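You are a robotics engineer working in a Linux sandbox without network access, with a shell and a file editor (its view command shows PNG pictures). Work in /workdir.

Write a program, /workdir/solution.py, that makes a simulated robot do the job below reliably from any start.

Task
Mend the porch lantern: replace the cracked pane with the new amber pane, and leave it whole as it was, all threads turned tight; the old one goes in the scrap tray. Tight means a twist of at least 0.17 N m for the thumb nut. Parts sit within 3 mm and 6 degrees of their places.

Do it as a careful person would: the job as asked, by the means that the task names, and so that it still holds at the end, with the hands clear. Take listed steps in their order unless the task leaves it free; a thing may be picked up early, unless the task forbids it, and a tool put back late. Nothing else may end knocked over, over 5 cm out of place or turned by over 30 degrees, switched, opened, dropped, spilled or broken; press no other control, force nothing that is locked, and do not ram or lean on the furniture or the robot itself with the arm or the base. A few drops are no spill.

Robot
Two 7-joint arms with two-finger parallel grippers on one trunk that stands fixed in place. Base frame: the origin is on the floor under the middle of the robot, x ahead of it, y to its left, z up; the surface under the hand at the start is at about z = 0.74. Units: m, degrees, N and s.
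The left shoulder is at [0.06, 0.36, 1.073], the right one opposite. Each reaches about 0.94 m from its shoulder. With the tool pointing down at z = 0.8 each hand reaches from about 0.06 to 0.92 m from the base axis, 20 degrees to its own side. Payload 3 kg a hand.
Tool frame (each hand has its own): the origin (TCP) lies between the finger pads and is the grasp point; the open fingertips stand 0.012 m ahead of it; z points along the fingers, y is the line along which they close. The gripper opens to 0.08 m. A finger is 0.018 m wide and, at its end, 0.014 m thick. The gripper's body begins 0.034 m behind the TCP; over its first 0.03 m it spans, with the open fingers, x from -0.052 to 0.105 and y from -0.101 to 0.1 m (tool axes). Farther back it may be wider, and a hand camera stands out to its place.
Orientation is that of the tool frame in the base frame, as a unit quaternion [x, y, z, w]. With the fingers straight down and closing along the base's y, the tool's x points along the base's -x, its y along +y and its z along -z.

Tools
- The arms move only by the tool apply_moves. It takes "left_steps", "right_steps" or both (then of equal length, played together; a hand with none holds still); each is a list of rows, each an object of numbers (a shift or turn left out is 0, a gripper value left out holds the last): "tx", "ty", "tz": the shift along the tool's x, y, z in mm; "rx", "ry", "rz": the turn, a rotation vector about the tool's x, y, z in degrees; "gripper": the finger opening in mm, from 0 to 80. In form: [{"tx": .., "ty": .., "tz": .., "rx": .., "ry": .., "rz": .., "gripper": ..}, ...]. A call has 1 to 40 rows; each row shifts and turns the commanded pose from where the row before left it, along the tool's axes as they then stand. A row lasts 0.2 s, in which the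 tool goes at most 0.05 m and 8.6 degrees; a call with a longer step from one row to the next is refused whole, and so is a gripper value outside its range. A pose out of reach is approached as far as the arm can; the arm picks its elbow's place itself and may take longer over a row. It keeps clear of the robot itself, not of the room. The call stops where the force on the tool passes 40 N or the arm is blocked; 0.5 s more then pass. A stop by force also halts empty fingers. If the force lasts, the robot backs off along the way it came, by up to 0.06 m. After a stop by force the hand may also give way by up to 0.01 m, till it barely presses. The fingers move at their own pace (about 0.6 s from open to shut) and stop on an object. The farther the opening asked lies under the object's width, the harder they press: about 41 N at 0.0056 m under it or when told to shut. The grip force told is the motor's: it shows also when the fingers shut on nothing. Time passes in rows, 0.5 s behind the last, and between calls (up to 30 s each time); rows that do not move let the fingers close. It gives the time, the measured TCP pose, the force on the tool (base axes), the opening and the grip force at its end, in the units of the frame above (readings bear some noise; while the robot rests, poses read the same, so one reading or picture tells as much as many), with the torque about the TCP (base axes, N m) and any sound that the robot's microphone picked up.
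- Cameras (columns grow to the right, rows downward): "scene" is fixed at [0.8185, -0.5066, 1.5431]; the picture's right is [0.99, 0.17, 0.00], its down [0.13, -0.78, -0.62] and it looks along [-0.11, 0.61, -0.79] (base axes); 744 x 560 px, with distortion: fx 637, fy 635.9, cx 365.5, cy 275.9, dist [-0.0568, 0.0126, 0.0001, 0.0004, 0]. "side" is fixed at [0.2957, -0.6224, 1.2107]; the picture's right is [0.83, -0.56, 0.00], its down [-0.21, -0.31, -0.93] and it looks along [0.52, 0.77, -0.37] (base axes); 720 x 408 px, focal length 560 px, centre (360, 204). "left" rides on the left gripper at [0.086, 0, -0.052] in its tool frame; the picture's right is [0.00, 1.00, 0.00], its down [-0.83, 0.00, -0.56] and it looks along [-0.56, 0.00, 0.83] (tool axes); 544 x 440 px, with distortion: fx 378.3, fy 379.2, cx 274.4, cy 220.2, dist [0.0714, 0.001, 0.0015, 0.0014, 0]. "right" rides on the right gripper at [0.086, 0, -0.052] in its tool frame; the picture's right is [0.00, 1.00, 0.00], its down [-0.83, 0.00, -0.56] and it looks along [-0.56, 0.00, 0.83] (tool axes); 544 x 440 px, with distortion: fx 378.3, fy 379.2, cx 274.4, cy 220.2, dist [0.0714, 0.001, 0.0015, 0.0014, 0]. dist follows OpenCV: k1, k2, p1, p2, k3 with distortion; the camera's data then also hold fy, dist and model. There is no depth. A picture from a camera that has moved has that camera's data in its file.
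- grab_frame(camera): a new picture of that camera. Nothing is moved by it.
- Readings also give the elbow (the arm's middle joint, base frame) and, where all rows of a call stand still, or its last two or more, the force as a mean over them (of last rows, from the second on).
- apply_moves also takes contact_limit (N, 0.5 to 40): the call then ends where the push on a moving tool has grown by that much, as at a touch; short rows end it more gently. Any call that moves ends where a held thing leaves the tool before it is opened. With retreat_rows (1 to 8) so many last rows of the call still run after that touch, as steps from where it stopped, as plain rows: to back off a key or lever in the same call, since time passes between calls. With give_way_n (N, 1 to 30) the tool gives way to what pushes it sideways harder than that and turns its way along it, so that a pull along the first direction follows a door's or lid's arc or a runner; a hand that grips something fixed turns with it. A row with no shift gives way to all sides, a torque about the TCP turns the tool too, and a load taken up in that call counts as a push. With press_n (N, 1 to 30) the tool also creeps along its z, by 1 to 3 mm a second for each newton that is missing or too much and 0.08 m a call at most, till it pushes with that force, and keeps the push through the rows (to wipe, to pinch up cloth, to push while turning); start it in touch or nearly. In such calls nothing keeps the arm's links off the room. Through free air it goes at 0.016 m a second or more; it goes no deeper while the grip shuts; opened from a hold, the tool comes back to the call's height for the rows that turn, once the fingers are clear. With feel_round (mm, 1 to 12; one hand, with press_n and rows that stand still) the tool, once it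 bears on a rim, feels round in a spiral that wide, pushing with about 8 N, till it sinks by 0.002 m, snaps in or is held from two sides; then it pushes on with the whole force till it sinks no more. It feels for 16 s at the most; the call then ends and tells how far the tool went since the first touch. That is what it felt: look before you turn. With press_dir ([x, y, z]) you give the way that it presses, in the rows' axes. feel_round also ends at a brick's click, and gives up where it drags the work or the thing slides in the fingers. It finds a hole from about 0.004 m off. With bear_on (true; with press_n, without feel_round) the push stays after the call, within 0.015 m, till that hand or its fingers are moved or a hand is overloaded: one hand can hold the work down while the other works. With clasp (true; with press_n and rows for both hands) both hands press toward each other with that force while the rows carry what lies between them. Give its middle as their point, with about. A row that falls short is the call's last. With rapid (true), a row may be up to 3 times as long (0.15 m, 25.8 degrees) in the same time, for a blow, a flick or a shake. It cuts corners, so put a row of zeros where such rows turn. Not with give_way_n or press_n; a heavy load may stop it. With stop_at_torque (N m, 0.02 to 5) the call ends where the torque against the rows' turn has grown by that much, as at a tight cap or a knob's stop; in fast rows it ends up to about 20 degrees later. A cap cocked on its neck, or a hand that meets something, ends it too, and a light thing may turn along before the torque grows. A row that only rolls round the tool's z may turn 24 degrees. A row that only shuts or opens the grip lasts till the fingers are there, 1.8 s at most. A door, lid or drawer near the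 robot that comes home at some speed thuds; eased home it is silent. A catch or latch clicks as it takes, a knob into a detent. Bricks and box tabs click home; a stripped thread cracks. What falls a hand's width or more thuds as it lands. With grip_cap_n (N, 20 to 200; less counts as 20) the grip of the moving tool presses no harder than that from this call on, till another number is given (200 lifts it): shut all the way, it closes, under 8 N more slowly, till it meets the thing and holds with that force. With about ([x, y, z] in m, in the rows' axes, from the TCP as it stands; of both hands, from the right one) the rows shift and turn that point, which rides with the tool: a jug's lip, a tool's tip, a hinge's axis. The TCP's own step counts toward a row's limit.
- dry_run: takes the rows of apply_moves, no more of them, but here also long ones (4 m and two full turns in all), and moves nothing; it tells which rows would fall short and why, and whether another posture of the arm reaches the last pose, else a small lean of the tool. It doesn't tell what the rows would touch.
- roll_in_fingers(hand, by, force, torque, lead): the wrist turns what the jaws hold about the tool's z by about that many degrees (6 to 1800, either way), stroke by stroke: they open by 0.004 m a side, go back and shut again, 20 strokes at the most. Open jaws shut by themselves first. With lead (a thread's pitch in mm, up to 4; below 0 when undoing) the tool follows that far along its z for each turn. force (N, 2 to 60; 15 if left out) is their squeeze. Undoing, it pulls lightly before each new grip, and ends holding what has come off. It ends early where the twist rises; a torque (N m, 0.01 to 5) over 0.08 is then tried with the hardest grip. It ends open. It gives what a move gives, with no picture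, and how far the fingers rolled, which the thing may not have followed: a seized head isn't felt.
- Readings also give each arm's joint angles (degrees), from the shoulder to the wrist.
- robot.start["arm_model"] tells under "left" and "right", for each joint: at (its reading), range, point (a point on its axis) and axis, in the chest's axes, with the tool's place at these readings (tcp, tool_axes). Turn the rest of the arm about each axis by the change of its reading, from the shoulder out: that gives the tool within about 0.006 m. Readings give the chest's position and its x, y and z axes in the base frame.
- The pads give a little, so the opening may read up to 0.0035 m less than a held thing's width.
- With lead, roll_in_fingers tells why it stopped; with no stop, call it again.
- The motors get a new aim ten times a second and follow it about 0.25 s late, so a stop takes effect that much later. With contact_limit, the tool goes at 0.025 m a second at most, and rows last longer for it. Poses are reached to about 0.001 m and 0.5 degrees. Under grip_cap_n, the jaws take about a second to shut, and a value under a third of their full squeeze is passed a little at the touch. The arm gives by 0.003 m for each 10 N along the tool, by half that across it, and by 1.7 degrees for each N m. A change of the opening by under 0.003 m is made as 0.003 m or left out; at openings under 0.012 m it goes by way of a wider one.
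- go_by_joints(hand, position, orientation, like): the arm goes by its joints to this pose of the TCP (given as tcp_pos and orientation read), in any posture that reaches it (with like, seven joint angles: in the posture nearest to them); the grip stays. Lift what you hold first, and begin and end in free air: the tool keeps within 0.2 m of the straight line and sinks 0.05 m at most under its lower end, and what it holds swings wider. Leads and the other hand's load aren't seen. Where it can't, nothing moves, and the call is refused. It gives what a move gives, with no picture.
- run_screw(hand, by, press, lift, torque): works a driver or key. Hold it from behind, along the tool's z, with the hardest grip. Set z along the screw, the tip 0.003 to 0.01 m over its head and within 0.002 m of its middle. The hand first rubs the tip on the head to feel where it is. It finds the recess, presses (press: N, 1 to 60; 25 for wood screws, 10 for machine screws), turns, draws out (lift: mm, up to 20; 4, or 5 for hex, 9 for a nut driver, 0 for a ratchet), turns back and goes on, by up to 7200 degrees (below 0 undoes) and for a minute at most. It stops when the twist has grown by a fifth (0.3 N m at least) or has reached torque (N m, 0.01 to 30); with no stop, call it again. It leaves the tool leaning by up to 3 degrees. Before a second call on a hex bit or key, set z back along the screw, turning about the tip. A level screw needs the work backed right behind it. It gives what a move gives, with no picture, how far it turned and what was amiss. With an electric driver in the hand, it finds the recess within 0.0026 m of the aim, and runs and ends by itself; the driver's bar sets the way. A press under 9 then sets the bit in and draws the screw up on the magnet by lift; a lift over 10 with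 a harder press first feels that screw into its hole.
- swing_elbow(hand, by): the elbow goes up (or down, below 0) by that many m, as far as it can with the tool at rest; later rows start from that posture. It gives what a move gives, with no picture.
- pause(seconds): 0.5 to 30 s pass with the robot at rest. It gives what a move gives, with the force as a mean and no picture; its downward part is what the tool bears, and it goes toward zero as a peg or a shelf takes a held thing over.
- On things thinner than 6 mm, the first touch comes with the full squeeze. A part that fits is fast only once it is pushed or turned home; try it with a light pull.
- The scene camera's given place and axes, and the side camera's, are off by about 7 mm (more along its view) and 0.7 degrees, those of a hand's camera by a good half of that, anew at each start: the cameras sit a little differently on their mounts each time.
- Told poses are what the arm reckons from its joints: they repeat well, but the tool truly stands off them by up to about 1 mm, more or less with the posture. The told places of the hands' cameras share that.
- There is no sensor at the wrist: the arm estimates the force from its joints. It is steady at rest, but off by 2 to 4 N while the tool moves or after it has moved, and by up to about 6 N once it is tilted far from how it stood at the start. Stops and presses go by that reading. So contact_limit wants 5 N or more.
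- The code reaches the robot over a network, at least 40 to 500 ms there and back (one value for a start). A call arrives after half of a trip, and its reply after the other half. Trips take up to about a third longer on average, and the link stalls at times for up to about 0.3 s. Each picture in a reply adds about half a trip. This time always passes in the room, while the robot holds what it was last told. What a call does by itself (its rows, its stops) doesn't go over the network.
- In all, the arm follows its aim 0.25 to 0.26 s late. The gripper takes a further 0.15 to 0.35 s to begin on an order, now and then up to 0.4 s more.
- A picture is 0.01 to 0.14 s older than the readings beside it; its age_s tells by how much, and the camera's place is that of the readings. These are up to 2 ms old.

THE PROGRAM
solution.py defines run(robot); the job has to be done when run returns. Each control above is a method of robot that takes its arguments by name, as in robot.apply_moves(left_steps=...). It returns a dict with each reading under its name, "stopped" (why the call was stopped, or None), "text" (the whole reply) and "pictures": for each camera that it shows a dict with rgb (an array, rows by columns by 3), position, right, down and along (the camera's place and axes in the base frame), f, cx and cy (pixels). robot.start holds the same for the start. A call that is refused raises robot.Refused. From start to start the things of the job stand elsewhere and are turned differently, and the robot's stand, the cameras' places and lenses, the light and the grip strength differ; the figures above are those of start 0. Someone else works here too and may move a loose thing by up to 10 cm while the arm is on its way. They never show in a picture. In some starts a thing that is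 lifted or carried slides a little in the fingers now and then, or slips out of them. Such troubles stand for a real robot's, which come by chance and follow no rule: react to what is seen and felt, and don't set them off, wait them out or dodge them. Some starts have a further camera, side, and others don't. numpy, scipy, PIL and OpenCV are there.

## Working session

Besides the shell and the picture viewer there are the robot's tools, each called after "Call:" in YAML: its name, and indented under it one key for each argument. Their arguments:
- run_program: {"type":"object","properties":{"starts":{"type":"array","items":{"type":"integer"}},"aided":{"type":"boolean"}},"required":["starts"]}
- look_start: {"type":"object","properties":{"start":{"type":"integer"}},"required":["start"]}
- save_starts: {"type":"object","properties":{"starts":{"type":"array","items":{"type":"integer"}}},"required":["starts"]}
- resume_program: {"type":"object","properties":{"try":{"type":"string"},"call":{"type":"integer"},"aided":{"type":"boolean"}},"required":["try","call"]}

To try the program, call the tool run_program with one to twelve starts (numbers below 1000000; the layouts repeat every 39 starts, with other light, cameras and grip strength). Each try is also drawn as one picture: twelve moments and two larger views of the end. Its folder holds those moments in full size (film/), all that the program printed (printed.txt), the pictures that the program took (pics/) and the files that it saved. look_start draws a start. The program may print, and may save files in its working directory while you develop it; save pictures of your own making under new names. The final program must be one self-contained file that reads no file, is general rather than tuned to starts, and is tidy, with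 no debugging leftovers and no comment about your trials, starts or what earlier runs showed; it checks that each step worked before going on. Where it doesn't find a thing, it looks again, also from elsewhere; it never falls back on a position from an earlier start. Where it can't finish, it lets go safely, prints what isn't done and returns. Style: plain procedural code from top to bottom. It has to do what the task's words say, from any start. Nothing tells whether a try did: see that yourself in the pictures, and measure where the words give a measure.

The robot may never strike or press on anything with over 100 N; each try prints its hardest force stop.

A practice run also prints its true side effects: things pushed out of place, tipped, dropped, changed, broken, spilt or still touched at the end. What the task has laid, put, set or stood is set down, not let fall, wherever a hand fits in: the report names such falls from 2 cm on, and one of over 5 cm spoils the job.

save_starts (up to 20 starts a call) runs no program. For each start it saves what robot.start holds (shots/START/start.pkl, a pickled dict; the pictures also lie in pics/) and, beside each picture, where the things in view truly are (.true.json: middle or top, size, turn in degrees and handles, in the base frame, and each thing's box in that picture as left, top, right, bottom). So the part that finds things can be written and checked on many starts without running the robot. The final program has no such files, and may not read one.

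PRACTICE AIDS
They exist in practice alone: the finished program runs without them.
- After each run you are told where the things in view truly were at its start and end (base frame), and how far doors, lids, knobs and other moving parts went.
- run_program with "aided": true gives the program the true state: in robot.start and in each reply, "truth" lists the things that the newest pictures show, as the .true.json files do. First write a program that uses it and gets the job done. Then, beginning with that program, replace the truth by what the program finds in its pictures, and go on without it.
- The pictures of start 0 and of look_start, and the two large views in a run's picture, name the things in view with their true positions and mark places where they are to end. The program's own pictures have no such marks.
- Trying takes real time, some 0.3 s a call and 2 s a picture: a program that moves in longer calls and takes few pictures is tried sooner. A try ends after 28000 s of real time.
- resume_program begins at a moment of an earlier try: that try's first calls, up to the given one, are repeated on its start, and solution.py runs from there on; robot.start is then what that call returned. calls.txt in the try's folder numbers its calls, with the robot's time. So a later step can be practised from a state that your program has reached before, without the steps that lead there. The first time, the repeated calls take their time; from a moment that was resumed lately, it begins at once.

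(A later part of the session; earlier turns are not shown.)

```bash
cd /workdir && cat src/vision.py
```

```text
# Cameras

def mounted(view, mount):
    """The view with its camera shifted and turned by the error of its mount."""
    position, axes = view["told"]
    return dict(view, position=position + axes @ mount[:3], axes=axes @ rotation(mount[3:]))


def developed(shot, mount):
    """A hand camera's picture above the fingers, white-balanced and smoothed; the mount may be None if unknown."""
    rgb = shot["rgb"][:330].astype(np.float32)
    grey = np.ptp(rgb, axis=2) < 0.22 * rgb.max(axis=2)
    cast = rgb[grey].mean(axis=0) if grey.mean() > 0.05 else np.ones(3, np.float32)
    axes = Rotation.from_matrix(np.column_stack([shot["right"], shot["down"], shot["along"]])).as_matrix()
    lens = np.array([[shot["f"], 0, shot["cx"]], [0, shot.get("fy", shot["f"]), shot["cy"]], [0, 0, 1]])
    view = {"rgb": cv2.GaussianBlur(rgb * (cast.mean() / cast), (0, 0), 0.7), "lens": lens,
            "dist": np.array(shot.get("dist", np.zeros(5)), float), "told": (np.array(shot["position"]), axes),
            "slack": 0.006 if mount is None else 0.0}
    return mounted(view, np.zeros(6) if mount is None else mount)


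def project(view, points):
    local = (points - view["position"]) @ view["axes"]
    x, y = np.moveaxis(local[..., :2] / np.maximum(local[..., 2:], 0.001), -1, 0)
    k1, k2, p1, p2, k3 = view["dist"]
    r2 = np.minimum(x * x + y * y, 2.0)
    swell = 1 + r2 * (k1 + r2 * (k2 + r2 * k3))
    bent = [x * swell + 2 * p1 * x * y + p2 * (r2 + 2 * x * x), y * swell + p1 * (r2 + 2 * y * y) + 2 * p2 * x * y]
    return np.stack(bent, axis=-1) * np.diag(view["lens"])[:2] + view["lens"][:2, 2]


def ray(view, pixel):
    flat = cv2.undistortPoints(np.array([[pixel]], float), view["lens"], view["dist"]).ravel()
    return view["axes"] @ np.append(flat, 1.0)


def on_level(view, pixel, z):
    way = ray(view, pixel)
    return view["position"] + way * (z - view["position"][2]) / way[2]


def sample(view, pixels):
    """Colours at a 2-d array of pixels, NaN outside the picture."""
    return cv2.remap(view["rgb"], pixels.astype(np.float32), None, cv2.INTER_LINEAR, borderValue=(np.nan,) * 3)


def patch(view, middle, first, second, half, cell):
    """The picture as it falls on a rectangle in the room, and that rectangle's points."""
    a, b = (np.arange(-round(size / cell), round(size / cell) + 1) * cell for size in half)
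    points = middle + a[:, None, None] * np.asarray(first) + b[None, :, None] * np.asarray(second)
    return sample(view, project(view, points)), points


def tint(rgb):
    """Warmth (0 for grey, 1 for no blue) and hue (0 for red, 1 for yellow)."""
    red, green, blue = np.moveaxis(np.nan_to_num(rgb), -1, 0)
    return (red - blue) / np.maximum(np.maximum(red, green), 30), (green - blue) / np.maximum(red - blue, 1)


# Outlines: rows of a point, the edge's direction, and 1, -1 or 0 for more, less or any glow on its left

GLOW = np.array([1.0, 0.2, -0.6], np.float32)


def polygon(corners, z, shade, spacing=0.004):
    rows = []
    for start, end in zip(np.array(corners), np.roll(corners, -1, axis=0)):
        length = np.linalg.norm(end - start)
        count = max(round(length / spacing), 1)
        rows += [[*start + (end - start) * (k + 0.5) / count, z, *(end - start) / length, 0, shade] for k in range(count)]
    return np.array(rows)


def box(length, width, z, shade, middle=(0, 0), spacing=0.004):
    corners = np.array([[-1, -1], [1, -1], [1, 1], [-1, 1]]) * (length / 2, width / 2) + middle
    return polygon(corners, z, shade, spacing)


def circle(radius, z, shade, count=24):
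    return np.array([[*radius * heading(a)[:2], z, *heading(a + 90), shade] for a in np.arange(count) * 360 / count])


def placed(outline, pose):
    axes = turn(pose[3])
    return np.column_stack([outline[:, :3] @ axes.T + pose[:3], outline[:, 3:6] @ axes.T, outline[:, 6]])


def edges(view, outline, reach):
    """For each outline point: the strongest edge nearby, its normal, whether there is one, and whether it is in view."""
    pixels = project(view, outline[:, :3])
    along = project(view, outline[:, :3] + 0.0005 * outline[:, 3:6]) - pixels
    along /= np.linalg.norm(along, axis=1, keepdims=True) + 1e-9
    across = along[:, ::-1] * (1, -1)
    steps = np.arange(-2 * reach - 2, 2 * reach + 3) / 2
    line = pixels[:, None] + steps[:, None] * across[:, None]
    profile = np.mean([sample(view, line + k * along[:, None]) for k in (-1.5, 0, 1.5)], axis=0)
    shown = np.isfinite(profile).all(axis=(1, 2))
    slope, steps, shade = np.nan_to_num(profile[:, 4:] - profile[:, :-4]), steps[2:-2], outline[:, 6:]
    strength = np.where(shade == 0, np.sqrt((slope ** 2).mean(axis=2)), shade * (slope @ GLOW))
    before, peak, after = strength[:, :-2], strength[:, 1:-1], strength[:, 2:]
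    merit = np.where((peak >= before) & (peak > after) & (peak > 2.5), np.sqrt(np.abs(peak)), 0)
    best = np.arange(len(outline)), np.argmax(merit * np.exp(-(steps[1:-1] / reach) ** 2), axis=1)
    bend = np.minimum(before[best] - 2 * peak[best] + after[best], -1e-6)
    offset = steps[1:-1][best[1]] + np.clip((before[best] - after[best]) / bend / 4, -0.5, 0.5)
    return pixels + offset[:, None] * across, across, shown & (merit[best] > 0), shown


def misses(view, outline, marks):
    pixels, across, found, _ = marks
    return ((project(view, outline[:, :3]) - pixels) * across).sum(axis=1) * found


def fit(view, outline, pose, slack):
    """The pose (x, y, z, yaw) laid on the picture's edges, and the share of the outline that they bear out."""
    level, scale = pose[2], np.array([0.001, 0.001, 0.001, 1.0])
    for reach in (6, 3, 2):
        marks = edges(view, placed(outline, pose), reach)

        def cost(change):
            trial = pose + change * scale
            miss = misses(view, placed(outline, trial), marks)
            return np.concatenate([miss / np.sqrt(1 + (3 * miss / reach) ** 2), [(trial[2] - level) / slack], 0.03 * change])

        pose = pose + least_squares(cost, np.zeros(4), max_nfev=15).x * scale
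    close = marks[2] & (np.abs(misses(view, placed(outline, pose), marks)) < 1.0)
    return pose, close.sum() / max(marks[3].sum(), 0.6 * len(outline))


def candidates(view, outline, guess, reach, swing, count, cell=0.002):
    """The poses within reach and swing of the guess at which the outline best matches the picture's edges."""
    size, rim = int(reach / cell) + 1, int(np.linalg.norm(outline[:, :2], axis=1).max() / cell) + 2
    slopes, fields = {}, {}
    for z in set(outline[:, 2]):
        flat = patch(view, guess[:3] + z * UP, (1, 0, 0), (0, 1, 0), [(size + rim) * cell] * 2, cell / 2)[0]
        flat = cv2.GaussianBlur(flat, (5, 5), 1.0)
        slopes[z] = [np.nan_to_num(slope[::2, ::2]) for slope in np.gradient(flat, axis=(0, 1))]
    yaws = guess[3] + np.arange(-swing, swing + 1, 2.0)
    scores = np.zeros((len(yaws), 2 * size + 1, 2 * size + 1), np.float32)
    for score, yaw in zip(scores, yaws):
        for z, (x, y, _, dx, dy, _, shade) in zip(outline[::2, 2], placed(outline[::2], np.array([0, 0, 0, yaw]))):
            key = z, round(np.degrees(np.arctan2(dy, dx)) / 15) % 24, shade
            if key not in fields:
                cos, sin, _ = heading(key[1] * 15).astype(np.float32)
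                across, along = cos * slopes[z][1] - sin * slopes[z][0], cos * slopes[z][0] + sin * slopes[z][1]
                along = np.abs(along).mean(axis=2)
                across = np.maximum(shade * (across @ GLOW), 0) if shade else np.abs(across).mean(axis=2)
                fields[key] = np.maximum(across - along, 0) / (across + along + 1.5)
            row, column = rim + round(x / cell), rim + round(y / cell)
            score += fields[key][row:row + 2 * size + 1, column:column + 2 * size + 1]
    poses = []
    for _ in range(count):
        layer, row, column = np.unravel_index(np.argmax(scores), scores.shape)
        poses.append(np.array([guess[0] + (row - size) * cell, guess[1] + (column - size) * cell, guess[2], yaws[layer]]))
        scores[max(layer - 4, 0):layer + 5, max(row - 2, 0):row + 3, max(column - 2, 0):column + 3] = 0
    return poses


def match(view, outline, guess, reach, swing, slack=0.0002):
    """The best fit near the guess; slack is how unsure its height is."""
    levels = np.arange(-int(slack / 0.003), int(slack / 0.003) + 1) * 0.006
    fits = [fit(view, outline, pose, slack) for level in levels
            for pose in candidates(view, outline, guess + (0, 0, level, 0), reach, swing, 4)]
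    return max(fits, key=lambda found: found[1])


def solve_mount(views, outline, poses):
    """The error of the camera's mount that brings several views of the standing lantern into accord."""
    scale = np.array([0.003, 0.003, 0.006, 0.35, 0.35, 0.35, 0.001, 0.001, 1.0])
    values = np.append(np.zeros(6), np.mean(poses, axis=0)[[0, 1, 3]])
    for spread in (20.0, 1.0, 0.6):
        marks = [edges(view, placed(outline, pose), 2) for view, pose in zip(views, poses)]

        def cost(change):
            trial = values + change * scale
            shape = placed(outline, np.insert(trial[6:], 2, POST_TOP))
            miss = np.concatenate([misses(mounted(view, trial[:6]), shape, mark) for view, mark in zip(views, marks)])
            return np.concatenate([miss / np.sqrt(1 + (miss / spread) ** 2), 1.5 * (trial / scale)[:6]])

        values = values + least_squares(cost, np.zeros(9)).x * scale
        views, poses = [mounted(view, values[:6]) for view in views], [np.insert(values[6:], 2, POST_TOP)] * len(views)
    return values[:6], poses[0]
```

```bash
cd /workdir && cat src/things.py
```

```text
# The things of the job, as the cameras see them

SEARCH = 0.16  # how far round a guess a thing is looked for
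CRACKED = 0.02  # the share of dark lines from which a pane counts as cracked
STUDS = np.array([[-SIDE, SIDE], [SIDE, -SIDE]])
ROOF = np.vstack([box(0.1286, 0.1286, 0.003, 0), circle(0.036, 0.004, 0, 32), circle(0.017, 0.047, 0)])
ROOF_WITH_NUTS = np.vstack([ROOF] + [placed(circle(0.01185, 0.018, 1), at(stud, 0, 0)) for stud in STUDS])
ROOF_WITH_HOLES = np.vstack([ROOF] + [placed(circle(0.0045, 0.004, 0, 12), at(stud, 0, 0)) for stud in STUDS])
NUT, UPTURNED_NUT = (np.vstack([circle(0.01185, z, 1, 36), circle(0.0034, 0, -1, 12)]) for z in (0, -0.005))
PANE_TOP = np.vstack([box(PANE_W, PANE_T, 0, 1)] + [box(PANE_W, PANE_T, 0, 1, spacing=1)[1::2]] * 3)
WALL = np.vstack([box(PANE_W, PANE_T, -0.001, 1, (0, SIDE), 0.006), box(0.018, 0.018, 0, 0, (SIDE, SIDE), 0.002)])
FRAME = np.vstack([placed(WALL, at((0, 0), 0, yaw)) for yaw in (0, 90, 180, 270)])
TRAY = np.vstack([box(0.154, 0.123, 0.025, -1), box(0.16, 0.13, 0.025, 1), box(0.15, 0.119, 0.004, 1)])
STAND = box(0.11, 0.06, 0.03, 0, spacing=0.003)
FLAT_PANE = box(PANE_H, PANE_W, PANE_T / 2, 1)
WALL_HULL = np.vstack([box(0.016, 0.1, z, 0, (SIDE, 0)) for z in (0, SEAT - POST_TOP)])
CORNERS = np.array([[-1, -1, 0], [1, -1, 0], [1, 1, 0], [-1, 1, 0]]) * (PANE_W / 2, PANE_H / 2, 0)
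PANE_RIM = np.linspace(CORNERS, np.roll(CORNERS, -1, axis=0), 6, endpoint=False).reshape(-1, 3)


def ring(view, middle, radius):
    """The colours in view on a level circle."""
    points = middle + radius * np.array([[heading(angle) for angle in range(0, 360, 15)]])
    colours = sample(view, project(view, points))[0]
    return colours[np.isfinite(colours[:, 0])]


def warm_share(colours):
    return np.mean(tint(colours)[0] > 0.28) if colours.size else 0.5


def see_roof(view, guess, slack=0.0002):
    """The roof's pose, turned so that its holes lie at STUDS and as near to the guess as that allows."""
    pose, share = match(view, ROOF, guess, SEARCH, 45, max(slack, view["slack"]))
    if share < 0.6 or warm_share(ring(view, pose[:3] + 0.004 * UP, 0.044)) > 0.4:
        return None
    marks = np.ones(2)
    for quarter in (0, 1):
        for hole in STUDS:
            middle = pose[:3] + turn(pose[3] + 90 * quarter) @ at(hole, 0.004)
            spot, around = ring(view, middle, 0.0028), ring(view, middle, 0.015)
            if len(spot) and len(around):
                marks[quarter] = max(marks[quarter], np.abs(spot - np.median(around, axis=0)).mean())
    return at(pose, pose[2], wrap(pose[3] + 90 * (marks[1] > 2.5 * marks[0] + 2), guess[3], 180))


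def see_held_roof(view, guess):
    """The pose of the roof in the fingers, which may have slid down from the guess."""
    fits = [fit(view, ROOF_WITH_HOLES, guess - (0, 0, slide, 0), 0.002) for slide in np.arange(5) * 0.002]
    pose, share = fit(view, ROOF_WITH_HOLES, max(fits, key=lambda found: found[1])[0], 0.002)
    return pose if share > 0.42 else None


def see_frame(view, guess):
    """The pose of the open lantern's top."""
    pose, share = match(view, FRAME, guess, SEARCH, 44)
    return pose if share > 0.45 else None


def see_tray(view, guess):
    pose, share = match(view, TRAY, guess, SEARCH, 90)
    return pose if share > 0.4 and warm_share(ring(view, pose[:3] + 0.025 * UP, 0.059)) < 0.45 else None


def see_pane_top(view, guesses):
    top, share = max((fit(view, PANE_TOP, guess, 0.0002) for guess in guesses), key=lambda found: found[1])
    strip = patch(view, top[:3], heading(top[3]), UP, (0.035, 0), 0.002)[0]
    return top if share > 0.45 and warm_share(strip[np.isfinite(strip[..., 0])]) > 0.7 else None


def see_new_pane(view, guess):
    """The pose of the top edge of the pane in its stand, and then the pane's lean."""
    best, warmest = None, 0.0
    for stand in candidates(view, STAND, at(guess, TABLE, guess[3]), SEARCH, 90, 16):
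        stand, share = fit(view, STAND, stand, 0.0002)
        across = heading(stand[3] + 90)
        guesses = [at(stand[:3] + off * across, TABLE + 0.127, stand[3]) for off in (-0.006, 0, 0.006)]
        top = see_pane_top(view, guesses) if share > 0.6 else None
        if top is not None:
            lean = np.degrees((top - stand)[:3] @ across / PANE_H)
            face = patch(view, top[:3] - 0.02 * UP, heading(top[3]), UP, (0.035, 0), 0.002)[0]
            warmth = share + np.median(tint(face)[0])
            if abs(lean) < 4.5 and warmth > warmest:
                best, warmest = np.append(top, lean), warmth
    return best


def see_nut(view, guess, slack=0.0002):
    """The pose of an upright nut's top."""
    pose, share = match(view, NUT, guess, 0.008, 0, slack)
    upright = share > max(0.6, match(view, UPTURNED_NUT, guess, 0.008, 0, slack)[1])
    return pose if upright and warm_share(ring(view, pose[:3], 0.008)) > 0.75 else None


def blobs(view, mask, z):
    """Middle, width and length of each compact patch of the mask, were it at that height."""
    mask = cv2.morphologyEx(mask.astype(np.uint8), cv2.MORPH_OPEN, np.ones((3, 3)))
    found = []
    for rim in cv2.findContours(mask, cv2.RETR_EXTERNAL, cv2.CHAIN_APPROX_NONE)[0]:
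        hull = cv2.moments(cv2.convexHull(rim))
        whole = rim.min() > 0 and (rim.max(axis=0) < np.flip(mask.shape) - 1).all()
        if whole and hull["m00"] > 15 and cv2.contourArea(rim) > 0.75 * hull["m00"]:
            middle = on_level(view, (hull["m10"] / hull["m00"], hull["m01"] / hull["m00"]), z)
            pixel = (middle - view["position"]) @ view["axes"][:, 2] / view["lens"][0, 0]
            found.append((middle, *(np.sort(cv2.minAreaRect(rim)[1]) + 1) * pixel))
    return found


def see_stud(view, guess):
    """The top of a bare stud that stands out of the roof."""
    for middle, width, length in blobs(view, tint(view["rgb"])[0] > 0.28, (ROOF_TOP + STUD_TOP) / 2):
        if apart(middle, guess) < 0.005 and 0.004 < width < 0.009 and length < 0.015:
            return at(middle, STUD_TOP)
    return None


def see_nuts_on(view, level):
    """The middles of the nuts that lie on that level, flat or on their rims."""
    warmth, hue = tint(view["rgb"])
    return [middle for middle, width, length in blobs(view, (warmth > 0.33) & (hue > 0.59), level + 0.009)
            if 0.0125 < width < 0.031 and 0.021 < length < 0.036 and warm_share(ring(view, middle, 0.021)) < 0.55]


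def see_cracks(view, middle, across, along, warmth=0.5):
    """The share of dark lines in the pane that lies in those directions, or None if there is no pane."""
    face = patch(view, middle, across, along, (0.022, 0.025), 0.0005)[0]
    glow = face @ GLOW
    if not np.isfinite(glow).all() or np.mean(tint(face)[0] > warmth) < 0.6:
        return None
    return np.mean(glow < 0.85 * cv2.GaussianBlur(glow, (0, 0), 10))


def fit_pane(view, rim, stray):
    """The middle and rotation vector of a pane with those pixels on its rim, and the share of them that bear it out.

    The stray tells how far each pixel of the picture is from where a pane can be.
    """
    sight = cv2.undistortPoints(rim[:, None], view["lens"], view["dist"])

    def cost(pose):
        points = pose[:3] + PANE_RIM @ rotation(pose[3:]).T
        local = (points[:4] - view["position"]) @ view["axes"]
        corners = local[:, :2] / local[:, 2:]
        sides = np.roll(corners, -1, axis=0) - corners
        inside = ((sight - corners) * sides[:, ::-1] * (1, -1)).sum(axis=2) / np.linalg.norm(sides, axis=1)
        outside = map_coordinates(stray, project(view, points).T[::-1], order=1)
        height = points[:, 2].min() - TABLE - PANE_T / 2
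        return np.concatenate([(inside * np.sign(inside.sum())).min(axis=1) * view["lens"][0, 0], 2 * outside, [1000 * height] * 6])

    middle = on_level(view, rim.mean(axis=0), TABLE + 0.03)
    best = min((least_squares(cost, np.append(middle, start), x_scale=[0.001] * 3 + [1] * 3, loss="soft_l1", max_nfev=30)
                for start in Rotation.random(30, random_state=0).as_rotvec(degrees=True)), key=lambda result: result.cost)
    return best.x, np.mean(np.abs(best.fun) < 2.5)


def see_loose_panes(view, walls):
    """The middles and rotation vectors of what may be panes, in any posture, other than the lantern's walls."""
    hidden = np.zeros(view["rgb"].shape[:2], np.uint8)
    for wall in walls:
        cv2.fillConvexPoly(hidden, cv2.convexHull(project(view, placed(WALL_HULL, wall)[:, :3]).astype(np.int32)), 1)
    hidden[[0, -1]] = hidden[:, [0, -1]] = 1
    warmth, hue = tint(view["rgb"])
    amber = (warmth > 0.36) & (hue > 0.4) & (warmth * view["rgb"][..., 0] > 0.5 * np.median(view["rgb"]))
    amber = cv2.morphologyEx(amber.astype(np.uint8), cv2.MORPH_CLOSE, np.ones((5, 5)))
    amber = cv2.morphologyEx(amber, cv2.MORPH_OPEN, np.ones((5, 5)))
    stray, unsure = cv2.distanceTransform(1 - (amber | hidden), cv2.DIST_L2, 5), cv2.dilate(hidden, np.ones((5, 5)))
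    count, labels = cv2.connectedComponents(amber & ~hidden)
    panes = []
    for blob in (labels == label for label in range(1, count)):
        if 1500 < blob.sum() < 50000 and np.median(warmth[blob]) > 0.455 and np.median(hue[blob]) > 0.48:
            rim = cv2.findContours(blob.astype(np.uint8), cv2.RETR_EXTERNAL, cv2.CHAIN_APPROX_NONE)[0][0][:, 0]
            rim = rim[unsure[rim[:, 1], rim[:, 0]] == 0]
            if len(rim) > 130:
                panes.append(fit_pane(view, rim[::len(rim) // 65].astype(float), stray))
    return [pane for pane, share in panes if share > 0.85]


def see_flat_pane(view, guess):
    """The pose of a pane that lies flat on the table, with the yaw along its length."""
    pose, share = match(view, FLAT_PANE, at(guess, TABLE, 0), 0.08, 90)
    return pose if share > 0.7 and warm_share(ring(view, pose[:3], 0.035)) > 0.7 else None


def see_table_edge(view, guess):
    """Where the table ends on the right."""
    strip, points = patch(view, guess, heading(90), heading(0), (0.08, 0.1), 0.001)
    change = np.abs(np.gradient(np.median(strip, axis=1), axis=0)).sum(axis=1)
    return points[np.argmax(np.nan_to_num(change)), 0, 1]


def see_pane_tip(view, position, axes):
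    """The line of sight, in the tool's frame, to the lower corner of the pane in the fingers."""
    near_edge = position + np.array([[PANE_W / 2, 0, 0.04], [PANE_W / 2, 0, 0.18]]) @ axes.T
    (column, row), (top_column, top_row) = project(view, near_edge)
    rows = np.arange(row, max(top_row, 1), -0.25)
    columns = np.interp(rows, (top_row, row), (top_column, column))[:, None] + np.arange(-16, 16.1, 0.25)
    strip = sample(view, np.dstack([columns, np.broadcast_to(rows[:, None], columns.shape)]))
    chroma = strip[..., 0] - strip[..., 2]
    peak = np.median(chroma[:40].max(axis=1))
    labels = cv2.connectedComponents((chroma > peak / 2).astype(np.uint8))[1]
    pane = labels == labels[0, np.argmax(chroma[0])]
    last = np.flatnonzero(pane.any(axis=1))[-1]
    end = slice(last - 24, last - 7)
    if peak < 30 or not 24 < last < len(rows) - 1 or not 4 < pane[end].sum(axis=1).mean() / 4 < 11:
        return None
    return (view["position"] - position) @ axes, ray(view, (columns[end][pane[end]].mean(), rows[last])) @ axes


def see_clearance(view, middle):
    """Points of the table round the middle, and how far each lies from anything but bare table."""
    flat, points = patch(view, at(middle, TABLE), (1, 0, 0), (0, 1, 0), (0.3, 0.3), 0.002)
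    light = cv2.GaussianBlur(np.log(flat.mean(axis=2) + 15), (5, 5), 1.0)
    bare = (np.hypot(*np.gradient(light)) < 0.04) & (np.abs(tint(flat)[0]) < 0.2)
    return points, cv2.distanceTransform(np.pad(bare, 1).astype(np.uint8), cv2.DIST_L2, 5)[1:-1, 1:-1] * 0.002
```

```bash
cd /workdir && sed -n 1,420p src/job.py
```

```text
# Looking and grasping

def picture(hand):
    return developed(state["robot"].grab_frame(camera=hand)["pictures"][hand], state["mounts"].get(hand))


def look(hand, point, yaw, height, angle=28.0):
    """A picture of the point from that height above it, the line of sight at that angle to the vertical."""
    height = max(height, safe_height(hand) + 0.052 - point[2])
    yaw = handy_yaw(hand, point, yaw)
    back = height * np.tan(np.radians(angle)) - 0.086
    travel(hand, point[:3] + (height - 0.052) * UP - back * heading(yaw), yaw)
    return picture(hand)


def seek(hand, see, guess, name, height=0.17):
    """Finds a thing where it is thought to be, else from higher up, from another side and round about."""
    aside = -60 if hand == "left" else 60
    for attempt, (yaw, *by) in enumerate([(0, 0, 0), (0, 0, 0), (aside, 0, 0), (0, -0.18, 0), (0, 0, 0.2), (0, 0, -0.2),
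                                          (0, 0.12, 0), (-aside, 0, 0)]):
        middle = at(guess[:2] + by, *guess[2:])
        found = see(look(hand, middle, yaw, 0.36 if attempt else height), middle)
        if found is not None and (attempt or apart(found, middle) > 0.03):
            found = see(look(hand, found, 0, height), found)
        if found is not None:
            return found
    raise RuntimeError(name + " is not to be seen")


def free_place(hand, wish, radius, shun=None, by=ELBOW_ROOM + 0.01):
    """The nearest place to the wish with bare table round it, within reach and that far from what is to be shunned."""
    for yaw in (0, -60, 60):
        points, clearance = see_clearance(look(hand, at(wish, TABLE), yaw, 0.4, 24), wish)
        x, y = points[..., 0], points[..., 1]
        good = (clearance > radius) & (np.abs(apart((x, y), SHOULDER[hand]) - 0.545) < 0.225)
        if shun is not None:
            good &= apart((x, y), shun) > by
        if good.any():
            return points[good][np.argmin(apart((x[good], y[good]), wish))][:2]
    raise RuntimeError("there is no free place on the table")


def grasp(hand, see, pose, hold, opening, widths, above):
    """Takes a last look from just above and grips as hold(pose) says. Gives the thing's pose, or None on a miss."""
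    position, yaw, lean = hold(pose)
    along = pointing_down(yaw, lean)[:, 2]
    if travel(hand, position - above * along, yaw, opening):
        return None
    before, pose = pose, see(picture(hand), pose)
    if pose is None or apart(pose, before) > 0.012:
        return None
    position, yaw, lean = hold(pose)
    if settle(hand, position - min(above, 0.04) * along, yaw, lean) and not move(hand, position, yaw, lean, contact_limit=10):
        if widths[0] < grip(hand, 0) < widths[1]:
            return pose
    let_go(hand, opening)
    return None


def set_down(hand, position, yaw, opening, lean=UPRIGHT):
    """Lowers what is held till it rests on the table, and lets go."""
    if not travel(hand, position + 0.03 * UP, yaw) and holding(hand):
        move(hand, position - 0.006 * UP, yaw, lean, contact_limit=8)
    elif holding(hand):
        shift(hand, (position[2] - 0.006 - tool(hand)[0][2]) * UP, contact_limit=8)
    arrived = holding(hand)
    let_go(hand, opening)
    return arrived


# The lantern as a whole

def find_lantern(hand):
    """The roof looks the same after half a turn, but a lantern that has turned with a nut has left that stud in place."""
    studs = [stud_place(index, 0) for index in (0, 1)]
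    pose = seek(hand, see_roof if state["roofed"] else see_frame, state["lantern"], "the lantern")
    state["lantern"] = at(pose, POST_TOP, pose[3])
    if any(apart(stud_place(1 - index, 0), studs[index]) < 0.02 for index in (0, 1)):
        state["lantern"][3] += 180
    return state["lantern"]


def over_roof(point):
    return np.abs((point - state["lantern"][:3]) @ turn(state["lantern"][3]))[:2].max() < 0.066


def stud_place(index, z):
    return at(state["lantern"][:3] + turn(state["lantern"][3]) @ at(STUDS[index], 0), z)


def pane_place(lantern, z):
    """The pose of the pane to be changed, at that height, with the yaw pointing into the lantern."""
    yaw = lantern[3] + state["side"]
    return at(lantern[:3] - SIDE * heading(yaw), z, yaw)


def calibrate(hand):
    """Finds the error of the hand camera's mount by circling over the lantern."""
    sense = 1 if hand == "right" else -1
    for _ in range(3):
        lantern, views, poses = find_lantern(hand), [], []
        for yaw, rise, aside in ((-45, 0, 0), (0, 0, 0), (90, 0, 0), (180, 0, 0), (90, 0.1, -0.07), (0, 0.1, -0.07)):
            travel(hand, at(lantern, TABLE + 0.245 + rise) + aside * heading(sense * yaw + 45), sense * yaw)
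            view = picture(hand)
            pose, share = match(view, ROOF_WITH_NUTS, lantern, 0.02, 4, max(view["slack"], 0.002))
            if share > 0.55:
                views.append(view)
                poses.append(pose)
        if len(views) > 4:
            mount, pose = solve_mount(views, ROOF_WITH_NUTS, poses)
            if max(apart(fit(mounted(view, mount), ROOF_WITH_NUTS, pose, 0.0002)[0], pose) for view in views) < 0.0012:
                state["mounts"][hand], state["lantern"] = mount, pose
                return
    raise RuntimeError("the " + hand + " camera's pictures do not agree")


def grasp_knob(hand, roof, yaw):
    return grasp(hand, lambda *where: see_roof(*where, 0.002), roof,
                 lambda pose: (pose[:3] + KNOB * UP, yaw, UPRIGHT), 64, (0.03, 0.036), 0.05)


def move_lantern(goal):
    """Turns the lantern by its knob and then carries it just over the table, or slides it if no nut holds the roof.

    The jaws close along the way, so that it cannot swing over in them if its foot drags.
    """
    hand = min(SHOULDER, key=lambda name: max(apart(SHOULDER[name], goal), apart(SHOULDER[name], state["lantern"])))
    lift = 0.007 if any(state["screwed"]) else 0.0
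    for _ in range(7):
        lantern = find_lantern(hand)
        swing = wrap(goal[3] - lantern[3])
        if apart(lantern, goal) < 0.003 and abs(swing) < 2.5:
            return
        place, yaw = lantern, mid_yaw(hand, lantern) - swing / 2
        if abs(swing) < 25:
            place, yaw = goal, wrap(bearing(lantern, goal) + 90, yaw, 180)
        if grasp_knob(hand, lantern, yaw) is not None:
            height = tool(hand)[0][2] + lift
            if not shift(hand, lift * UP, step=0.004):
                settle(hand, at(place, height), yaw + swing, within=0.001, step=0.012)
            shift(hand, -lift * UP, step=0.003)
            here, yaw_now, _ = tool(hand)
            state["lantern"] = at(here, POST_TOP, lantern[3] + yaw_now - yaw)
            let_go(hand, 64)
    raise RuntimeError("the lantern could not be moved")


def keep_lantern_near(hand):
    lantern, work = find_lantern(hand), state["work"]
    if apart(lantern, work) > 0.05 or abs(wrap(lantern[3] - work[3])) > 40:
        move_lantern(work)


def inspect_pane(hand):
    """Looks at the pane to be changed from outside."""
    pane = pane_place(state["lantern"], SEAT + PANE_H / 2)
    view = look(hand, pane[:3] + 0.015 * UP, pane[3], 0.22, 38)
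    return view, see_cracks(view, pane[:3] - PANE_T / 2 * heading(pane[3]), heading(pane[3] + 90), UP)


def bring_lantern_near():
    rest("right")
    rest("left")
    hand = nearest_hand(find_lantern("left"))
    calibrate(hand)
    home = state["home"] = state["lantern"]
    wish = home[0] - 0.235, np.clip(home[1] - 0.02, -0.05, 0.1)
    state["work"] = at(free_place(hand, wish, 0.095), POST_TOP, home[3])
    move_lantern(state["work"])
    calibrate("right")
    calibrate("left")


def find_cracked_pane():
    """Finds the cracked side and turns it to the middle of the table, where a pane that slips is safest."""
    facing = wrap(state["lantern"][3], 0, 90) - state["lantern"][3]
    for side in facing + np.array([0, -90, 90, 180] * 2):
        state["side"] = side
        hand = "right" if 45 < wrap(state["lantern"][3] + side) < 135 else "left"
        find_lantern(hand)
        cracks = inspect_pane(hand)[1]
        if cracks is not None and cracks > CRACKED:
            state["work"][3] = 180 - side
            move_lantern(state["work"])
            return
    raise RuntimeError("no pane looks cracked")


def put_lantern_back():
    home = state["home"]
    hand = nearest_hand(home)
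    points, clearance = see_clearance(look(hand, at(home, TABLE), 0, 0.33, 12), home)
    if clearance[len(points) // 2, len(points) // 2] < 0.05:
        home = at(free_place(hand, home, 0.07), *home[2:])
    move_lantern(home)


# The thumb nuts

def stroke_ends(place):
    middle = mid_yaw("left", place)
    return middle - STROKE / 2, middle + STROKE / 2


def grasp_nut_on_stud(index, top, yaw):
    """Grips the nut on that stud, whose top is at that height. Gives where the grip is."""
    height = max(NUT_GRIP, top + 0.002)
    for _ in range(3):
        nut = grasp("left", see_nut, at(stud_place(index, top), top, 0),
                    lambda pose: (at(pose, height), yaw, UPRIGHT), 34, (0.02, 0.025), 0.05)
        if nut is not None:
            return at(nut, height)
        find_lantern("left")
    raise RuntimeError("a nut could not be gripped on its stud")


def lantern_turn():
    """Lets go of the nut and sees by how much the lantern has turned along with it."""
    before = state["lantern"][3]
    let_go("left", 31)
    return wrap(find_lantern("left")[3] - before)


def regrip_nut(place, yaw):
    grip("left", 31)
    spin("left", yaw - tool("left")[1])
    move("left", place, yaw)
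    if grip("left", 0) < 0.008:
        raise RuntimeError("the fingers have lost the nut on its stud")


def run_nut(place, degrees):
    """Turns the gripped nut on its thread in quick strokes, anticlockwise if degrees is above 0."""
    sense, left = np.sign(degrees), abs(degrees)
    start = stroke_ends(place)[0 if sense > 0 else 1]
    for _ in range(int(left / STROKE) + 6):
        if abs(tool("left")[1] - start) > 10:
            regrip_nut(place, start)
        if sense < 0:
            shift("left", -0.002 * UP)
        first = tool("left")[1]
        spin("left", sense * min(left, STROKE), stop_at_torque=0.3)
        done = abs(tool("left")[1] - first)
        left -= done
        place = at(place, np.clip(place[2] + sense * done * 2e-6, NUT_GRIP, NUT_GRIP + 0.002))
        if left < 10:
            return place
    raise RuntimeError("a nut binds on its thread")


def lift_nut_off(place):
    """Turns the gripped nut off the last of its thread under a light pull and lifts it till the stud shows bare."""
    for _ in range(4):
        regrip_nut(place, stroke_ends(place)[0])
        shift("left", 0.0016 * UP)
        play("left", [{"rz": -8, "tz": -0.04}] * (STROKE // 8))
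        shift("left", 0.024 * UP, step=0.004)
        if holding("left") and see_stud(picture("left"), place) is None:
            move("left", place, contact_limit=12)
            if holding("left"):
                continue
        return
    raise RuntimeError("a nut will not come off its stud")


def unscrew(index):
    """Leaves the nut from that stud in the fingers, unless it slips out."""
    start = stroke_ends(stud_place(index, 0))[0]
    for rate in (4, 8, 24):
        grasp_nut_on_stud(index, NUT_TOP, start)
        shift("left", -0.003 * UP)
        spin("left", 60, rate)
        loosened = 60 - lantern_turn()
        if loosened > 30:
            break
    else:
        raise RuntimeError("a nut will not come loose")
    place = run_nut(grasp_nut_on_stud(index, NUT_TOP, start), THREAD - loosened - 170)
    lift_nut_off(place)
    state["screwed"][index] = False


def parking_place(lantern):
    return free_place("left", state["work"][:2] + (-0.01, 0.24), 0.055, lantern)


def park_nut(hand, place, yaw=0.0):
    """False if the nut slips out on the way."""
    arrived = holding(hand) and set_down(hand, at(place, TABLE + 0.015), yaw, 40)
    state["nut"] = tool(hand)[0][:2]
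    return arrived


def nuts_on_roof():
    """The nuts that lie loose on the roof."""
    lantern = find_lantern("left")
    fixed = [stud_place(index, 0) for index in (0, 1) if state["screwed"][index]]
    return [nut for yaw in (0, -180) for nut in see_nuts_on(look("left", lantern, yaw, 0.22, 20), ROOF_TOP)
            if over_roof(nut) and all(apart(nut, stud) > 0.015 for stud in fixed)]


def grasp_loose_nut(hand, nut, height, yaw, opening):
    def see(view, guess):
        return min(see_nuts_on(view, nut[2] - 0.009), key=lambda found: apart(found, guess), default=None)

    return grasp(hand, see, nut, lambda found: (at(found, height), yaw, UPRIGHT), opening, (0.012, 0.029), 0.06)


def clear_roof():
    """Moves any nut that has dropped on the roof to the table."""
    for _ in range(6):
        nuts = nuts_on_roof()
        if not nuts:
            return
        place = parking_place(state["lantern"])
        yaw = handy_yaw("left", nuts[0], bearing(nuts[0], state["lantern"]), 180)
        nut = grasp_loose_nut("left", nuts[0], NUT_GRIP, yaw, 40)
        if nut is not None:
            stud = min((stud_place(index, NUT_GRIP) for index in (0, 1)), key=lambda top: apart(top, nut))
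            if apart(stud, nut) < 0.011:
                lift_nut_off(stud)
            park_nut("left", place)
    raise RuntimeError("a dropped nut could not be taken off the roof")


def take_nuts_off():
    for index in (0, 1):
        keep_lantern_near("left")
        place = parking_place(state["lantern"])
        unscrew(index)
        if not park_nut("left", place):
            clear_roof()
        state["parked"].append(state["nut"])


def within_reach(nut):
    return apart(nut, SHOULDER["left"]) < 0.78 and nut[1] > -0.28


def find_nut():
    """A nut on the table, looked for where it was last and then all round the lantern."""
    lantern = state["lantern"]
    views = [(place, 0) for place in [state["nut"]] + state["parked"]]
    for distances in ((0.13, 0.13, 0.13, 0.13), (0.33, 0.28, 0.33, 0.22)):
        views += [(lantern[:3] - distance * heading(yaw), yaw) for yaw, distance in zip((-90, 0, 90, 180), distances)]
    for place, yaw in views:
        view = look("left" if place[1] > -0.1 else "right", at(place, TABLE), yaw, 0.36, 18)
        for nut in sorted(see_nuts_on(view, TABLE), key=lambda nut: apart(nut, place)):
            sight = on_level(view, project(view, nut), ROOF_TOP)
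            if not over_roof(sight) and nut[0] < state["home"][0] + 0.12 and 0.06 < apart(nut, lantern) < 0.55:
                return nut
    raise RuntimeError("a nut is not to be seen")


def roll_nut(nut, yaw, pinch):
    """Grips the nut across with the hand leaning one way and sets it down leaning the other way.

    The pinch is where the nut's middle lies in the tool's frame.
    """
    for angle, opening in ((-33.0, 0), (48.0, 38)):
        lean = np.array([0, angle, 0])
        over = at(nut[:2] - (pointing_down(yaw, lean) @ pinch)[:2], TABLE + 0.034)
        settle("left", over, yaw, lean)
        move("left", at(over, TABLE + 0.016), yaw, lean, contact_limit=6)
        grip("left", opening)
        shift("left", 0.018 * UP)


def turn_nut_over(flat):
    """Takes the gripped nut to a roomy place and rolls it off its rim, or first on to its rim if it lies flat."""
    place = free_place("left", state["work"][:2] + (-0.02, 0.36), 0.125, state["lantern"], 0.3)
    yaw = bearing(SHOULDER["left"], place) + 90
    if park_nut("left", place, yaw):
        if flat:
            roll_nut(place, yaw, (0.006, 0, 0.0096))
        roll_nut(place, yaw, (-0.003, 0, 0.007))


def centre_nut(nut):
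    """Grips a nut on the table from two sides in turn. True if it is then upright and centred in the fingers."""
    yaw = handy_yaw("left", nut, bearing(nut, state["lantern"]), span=105)
    if grasp_loose_nut("left", nut, TABLE + 0.015, yaw - 45, 44) is None:
        return False
    here, flat = tool("left")[0], reading("left", "gripper_width") > 0.019
    let_go("left", 36, 0.06)
    upright = see_nut(picture("left"), at(here, TABLE + 0.014, 0)) is not None
    move("left", here, contact_limit=10)
    for swing in (90, -90):
        spin("left", swing)
        if grip("left", 0) > 0.019:
            if not upright:
                turn_nut_over(flat and swing > 0)
            return upright
        grip("left", 36)
    let_go("left", 44)
    return False


def fetch_nut():
    """Leaves a nut in the left hand. One that lies by the lantern or out of reach is first put somewhere handier."""
    work = state["work"]
    for _ in range(12):
        nut = find_nut()
        state["nut"] = nut[:2]
        if apart(nut, state["lantern"]) < ELBOW_ROOM:
            away = nut + (ELBOW_ROOM + 0.03) * heading(bearing(nut, state["lantern"]))
            move_lantern(at(free_place(nearest_hand(away), away[:2], 0.09, nut), *work[2:]))
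        hand = "left" if within_reach(nut) else "right"
        if hand == "right" or apart(state["lantern"], work) > 0.06 and apart(nut, work) < ELBOW_ROOM + 0.005:
            place = parking_place(work) if hand == "left" else free_place("left", work[:2] - (0.1, 0.18), 0.04, work)
            yaw = handy_yaw(hand, nut, bearing(nut, state["lantern"]))
            if grasp_loose_nut(hand, nut, TABLE + 0.015, yaw, 44) is not None and not park_nut(hand, place):
                clear_roof()
        elif apart(state["lantern"], work) > 0.06:
            move_lantern(work)
        elif centre_nut(nut):
            return
    raise RuntimeError("a nut could not be picked up")
```

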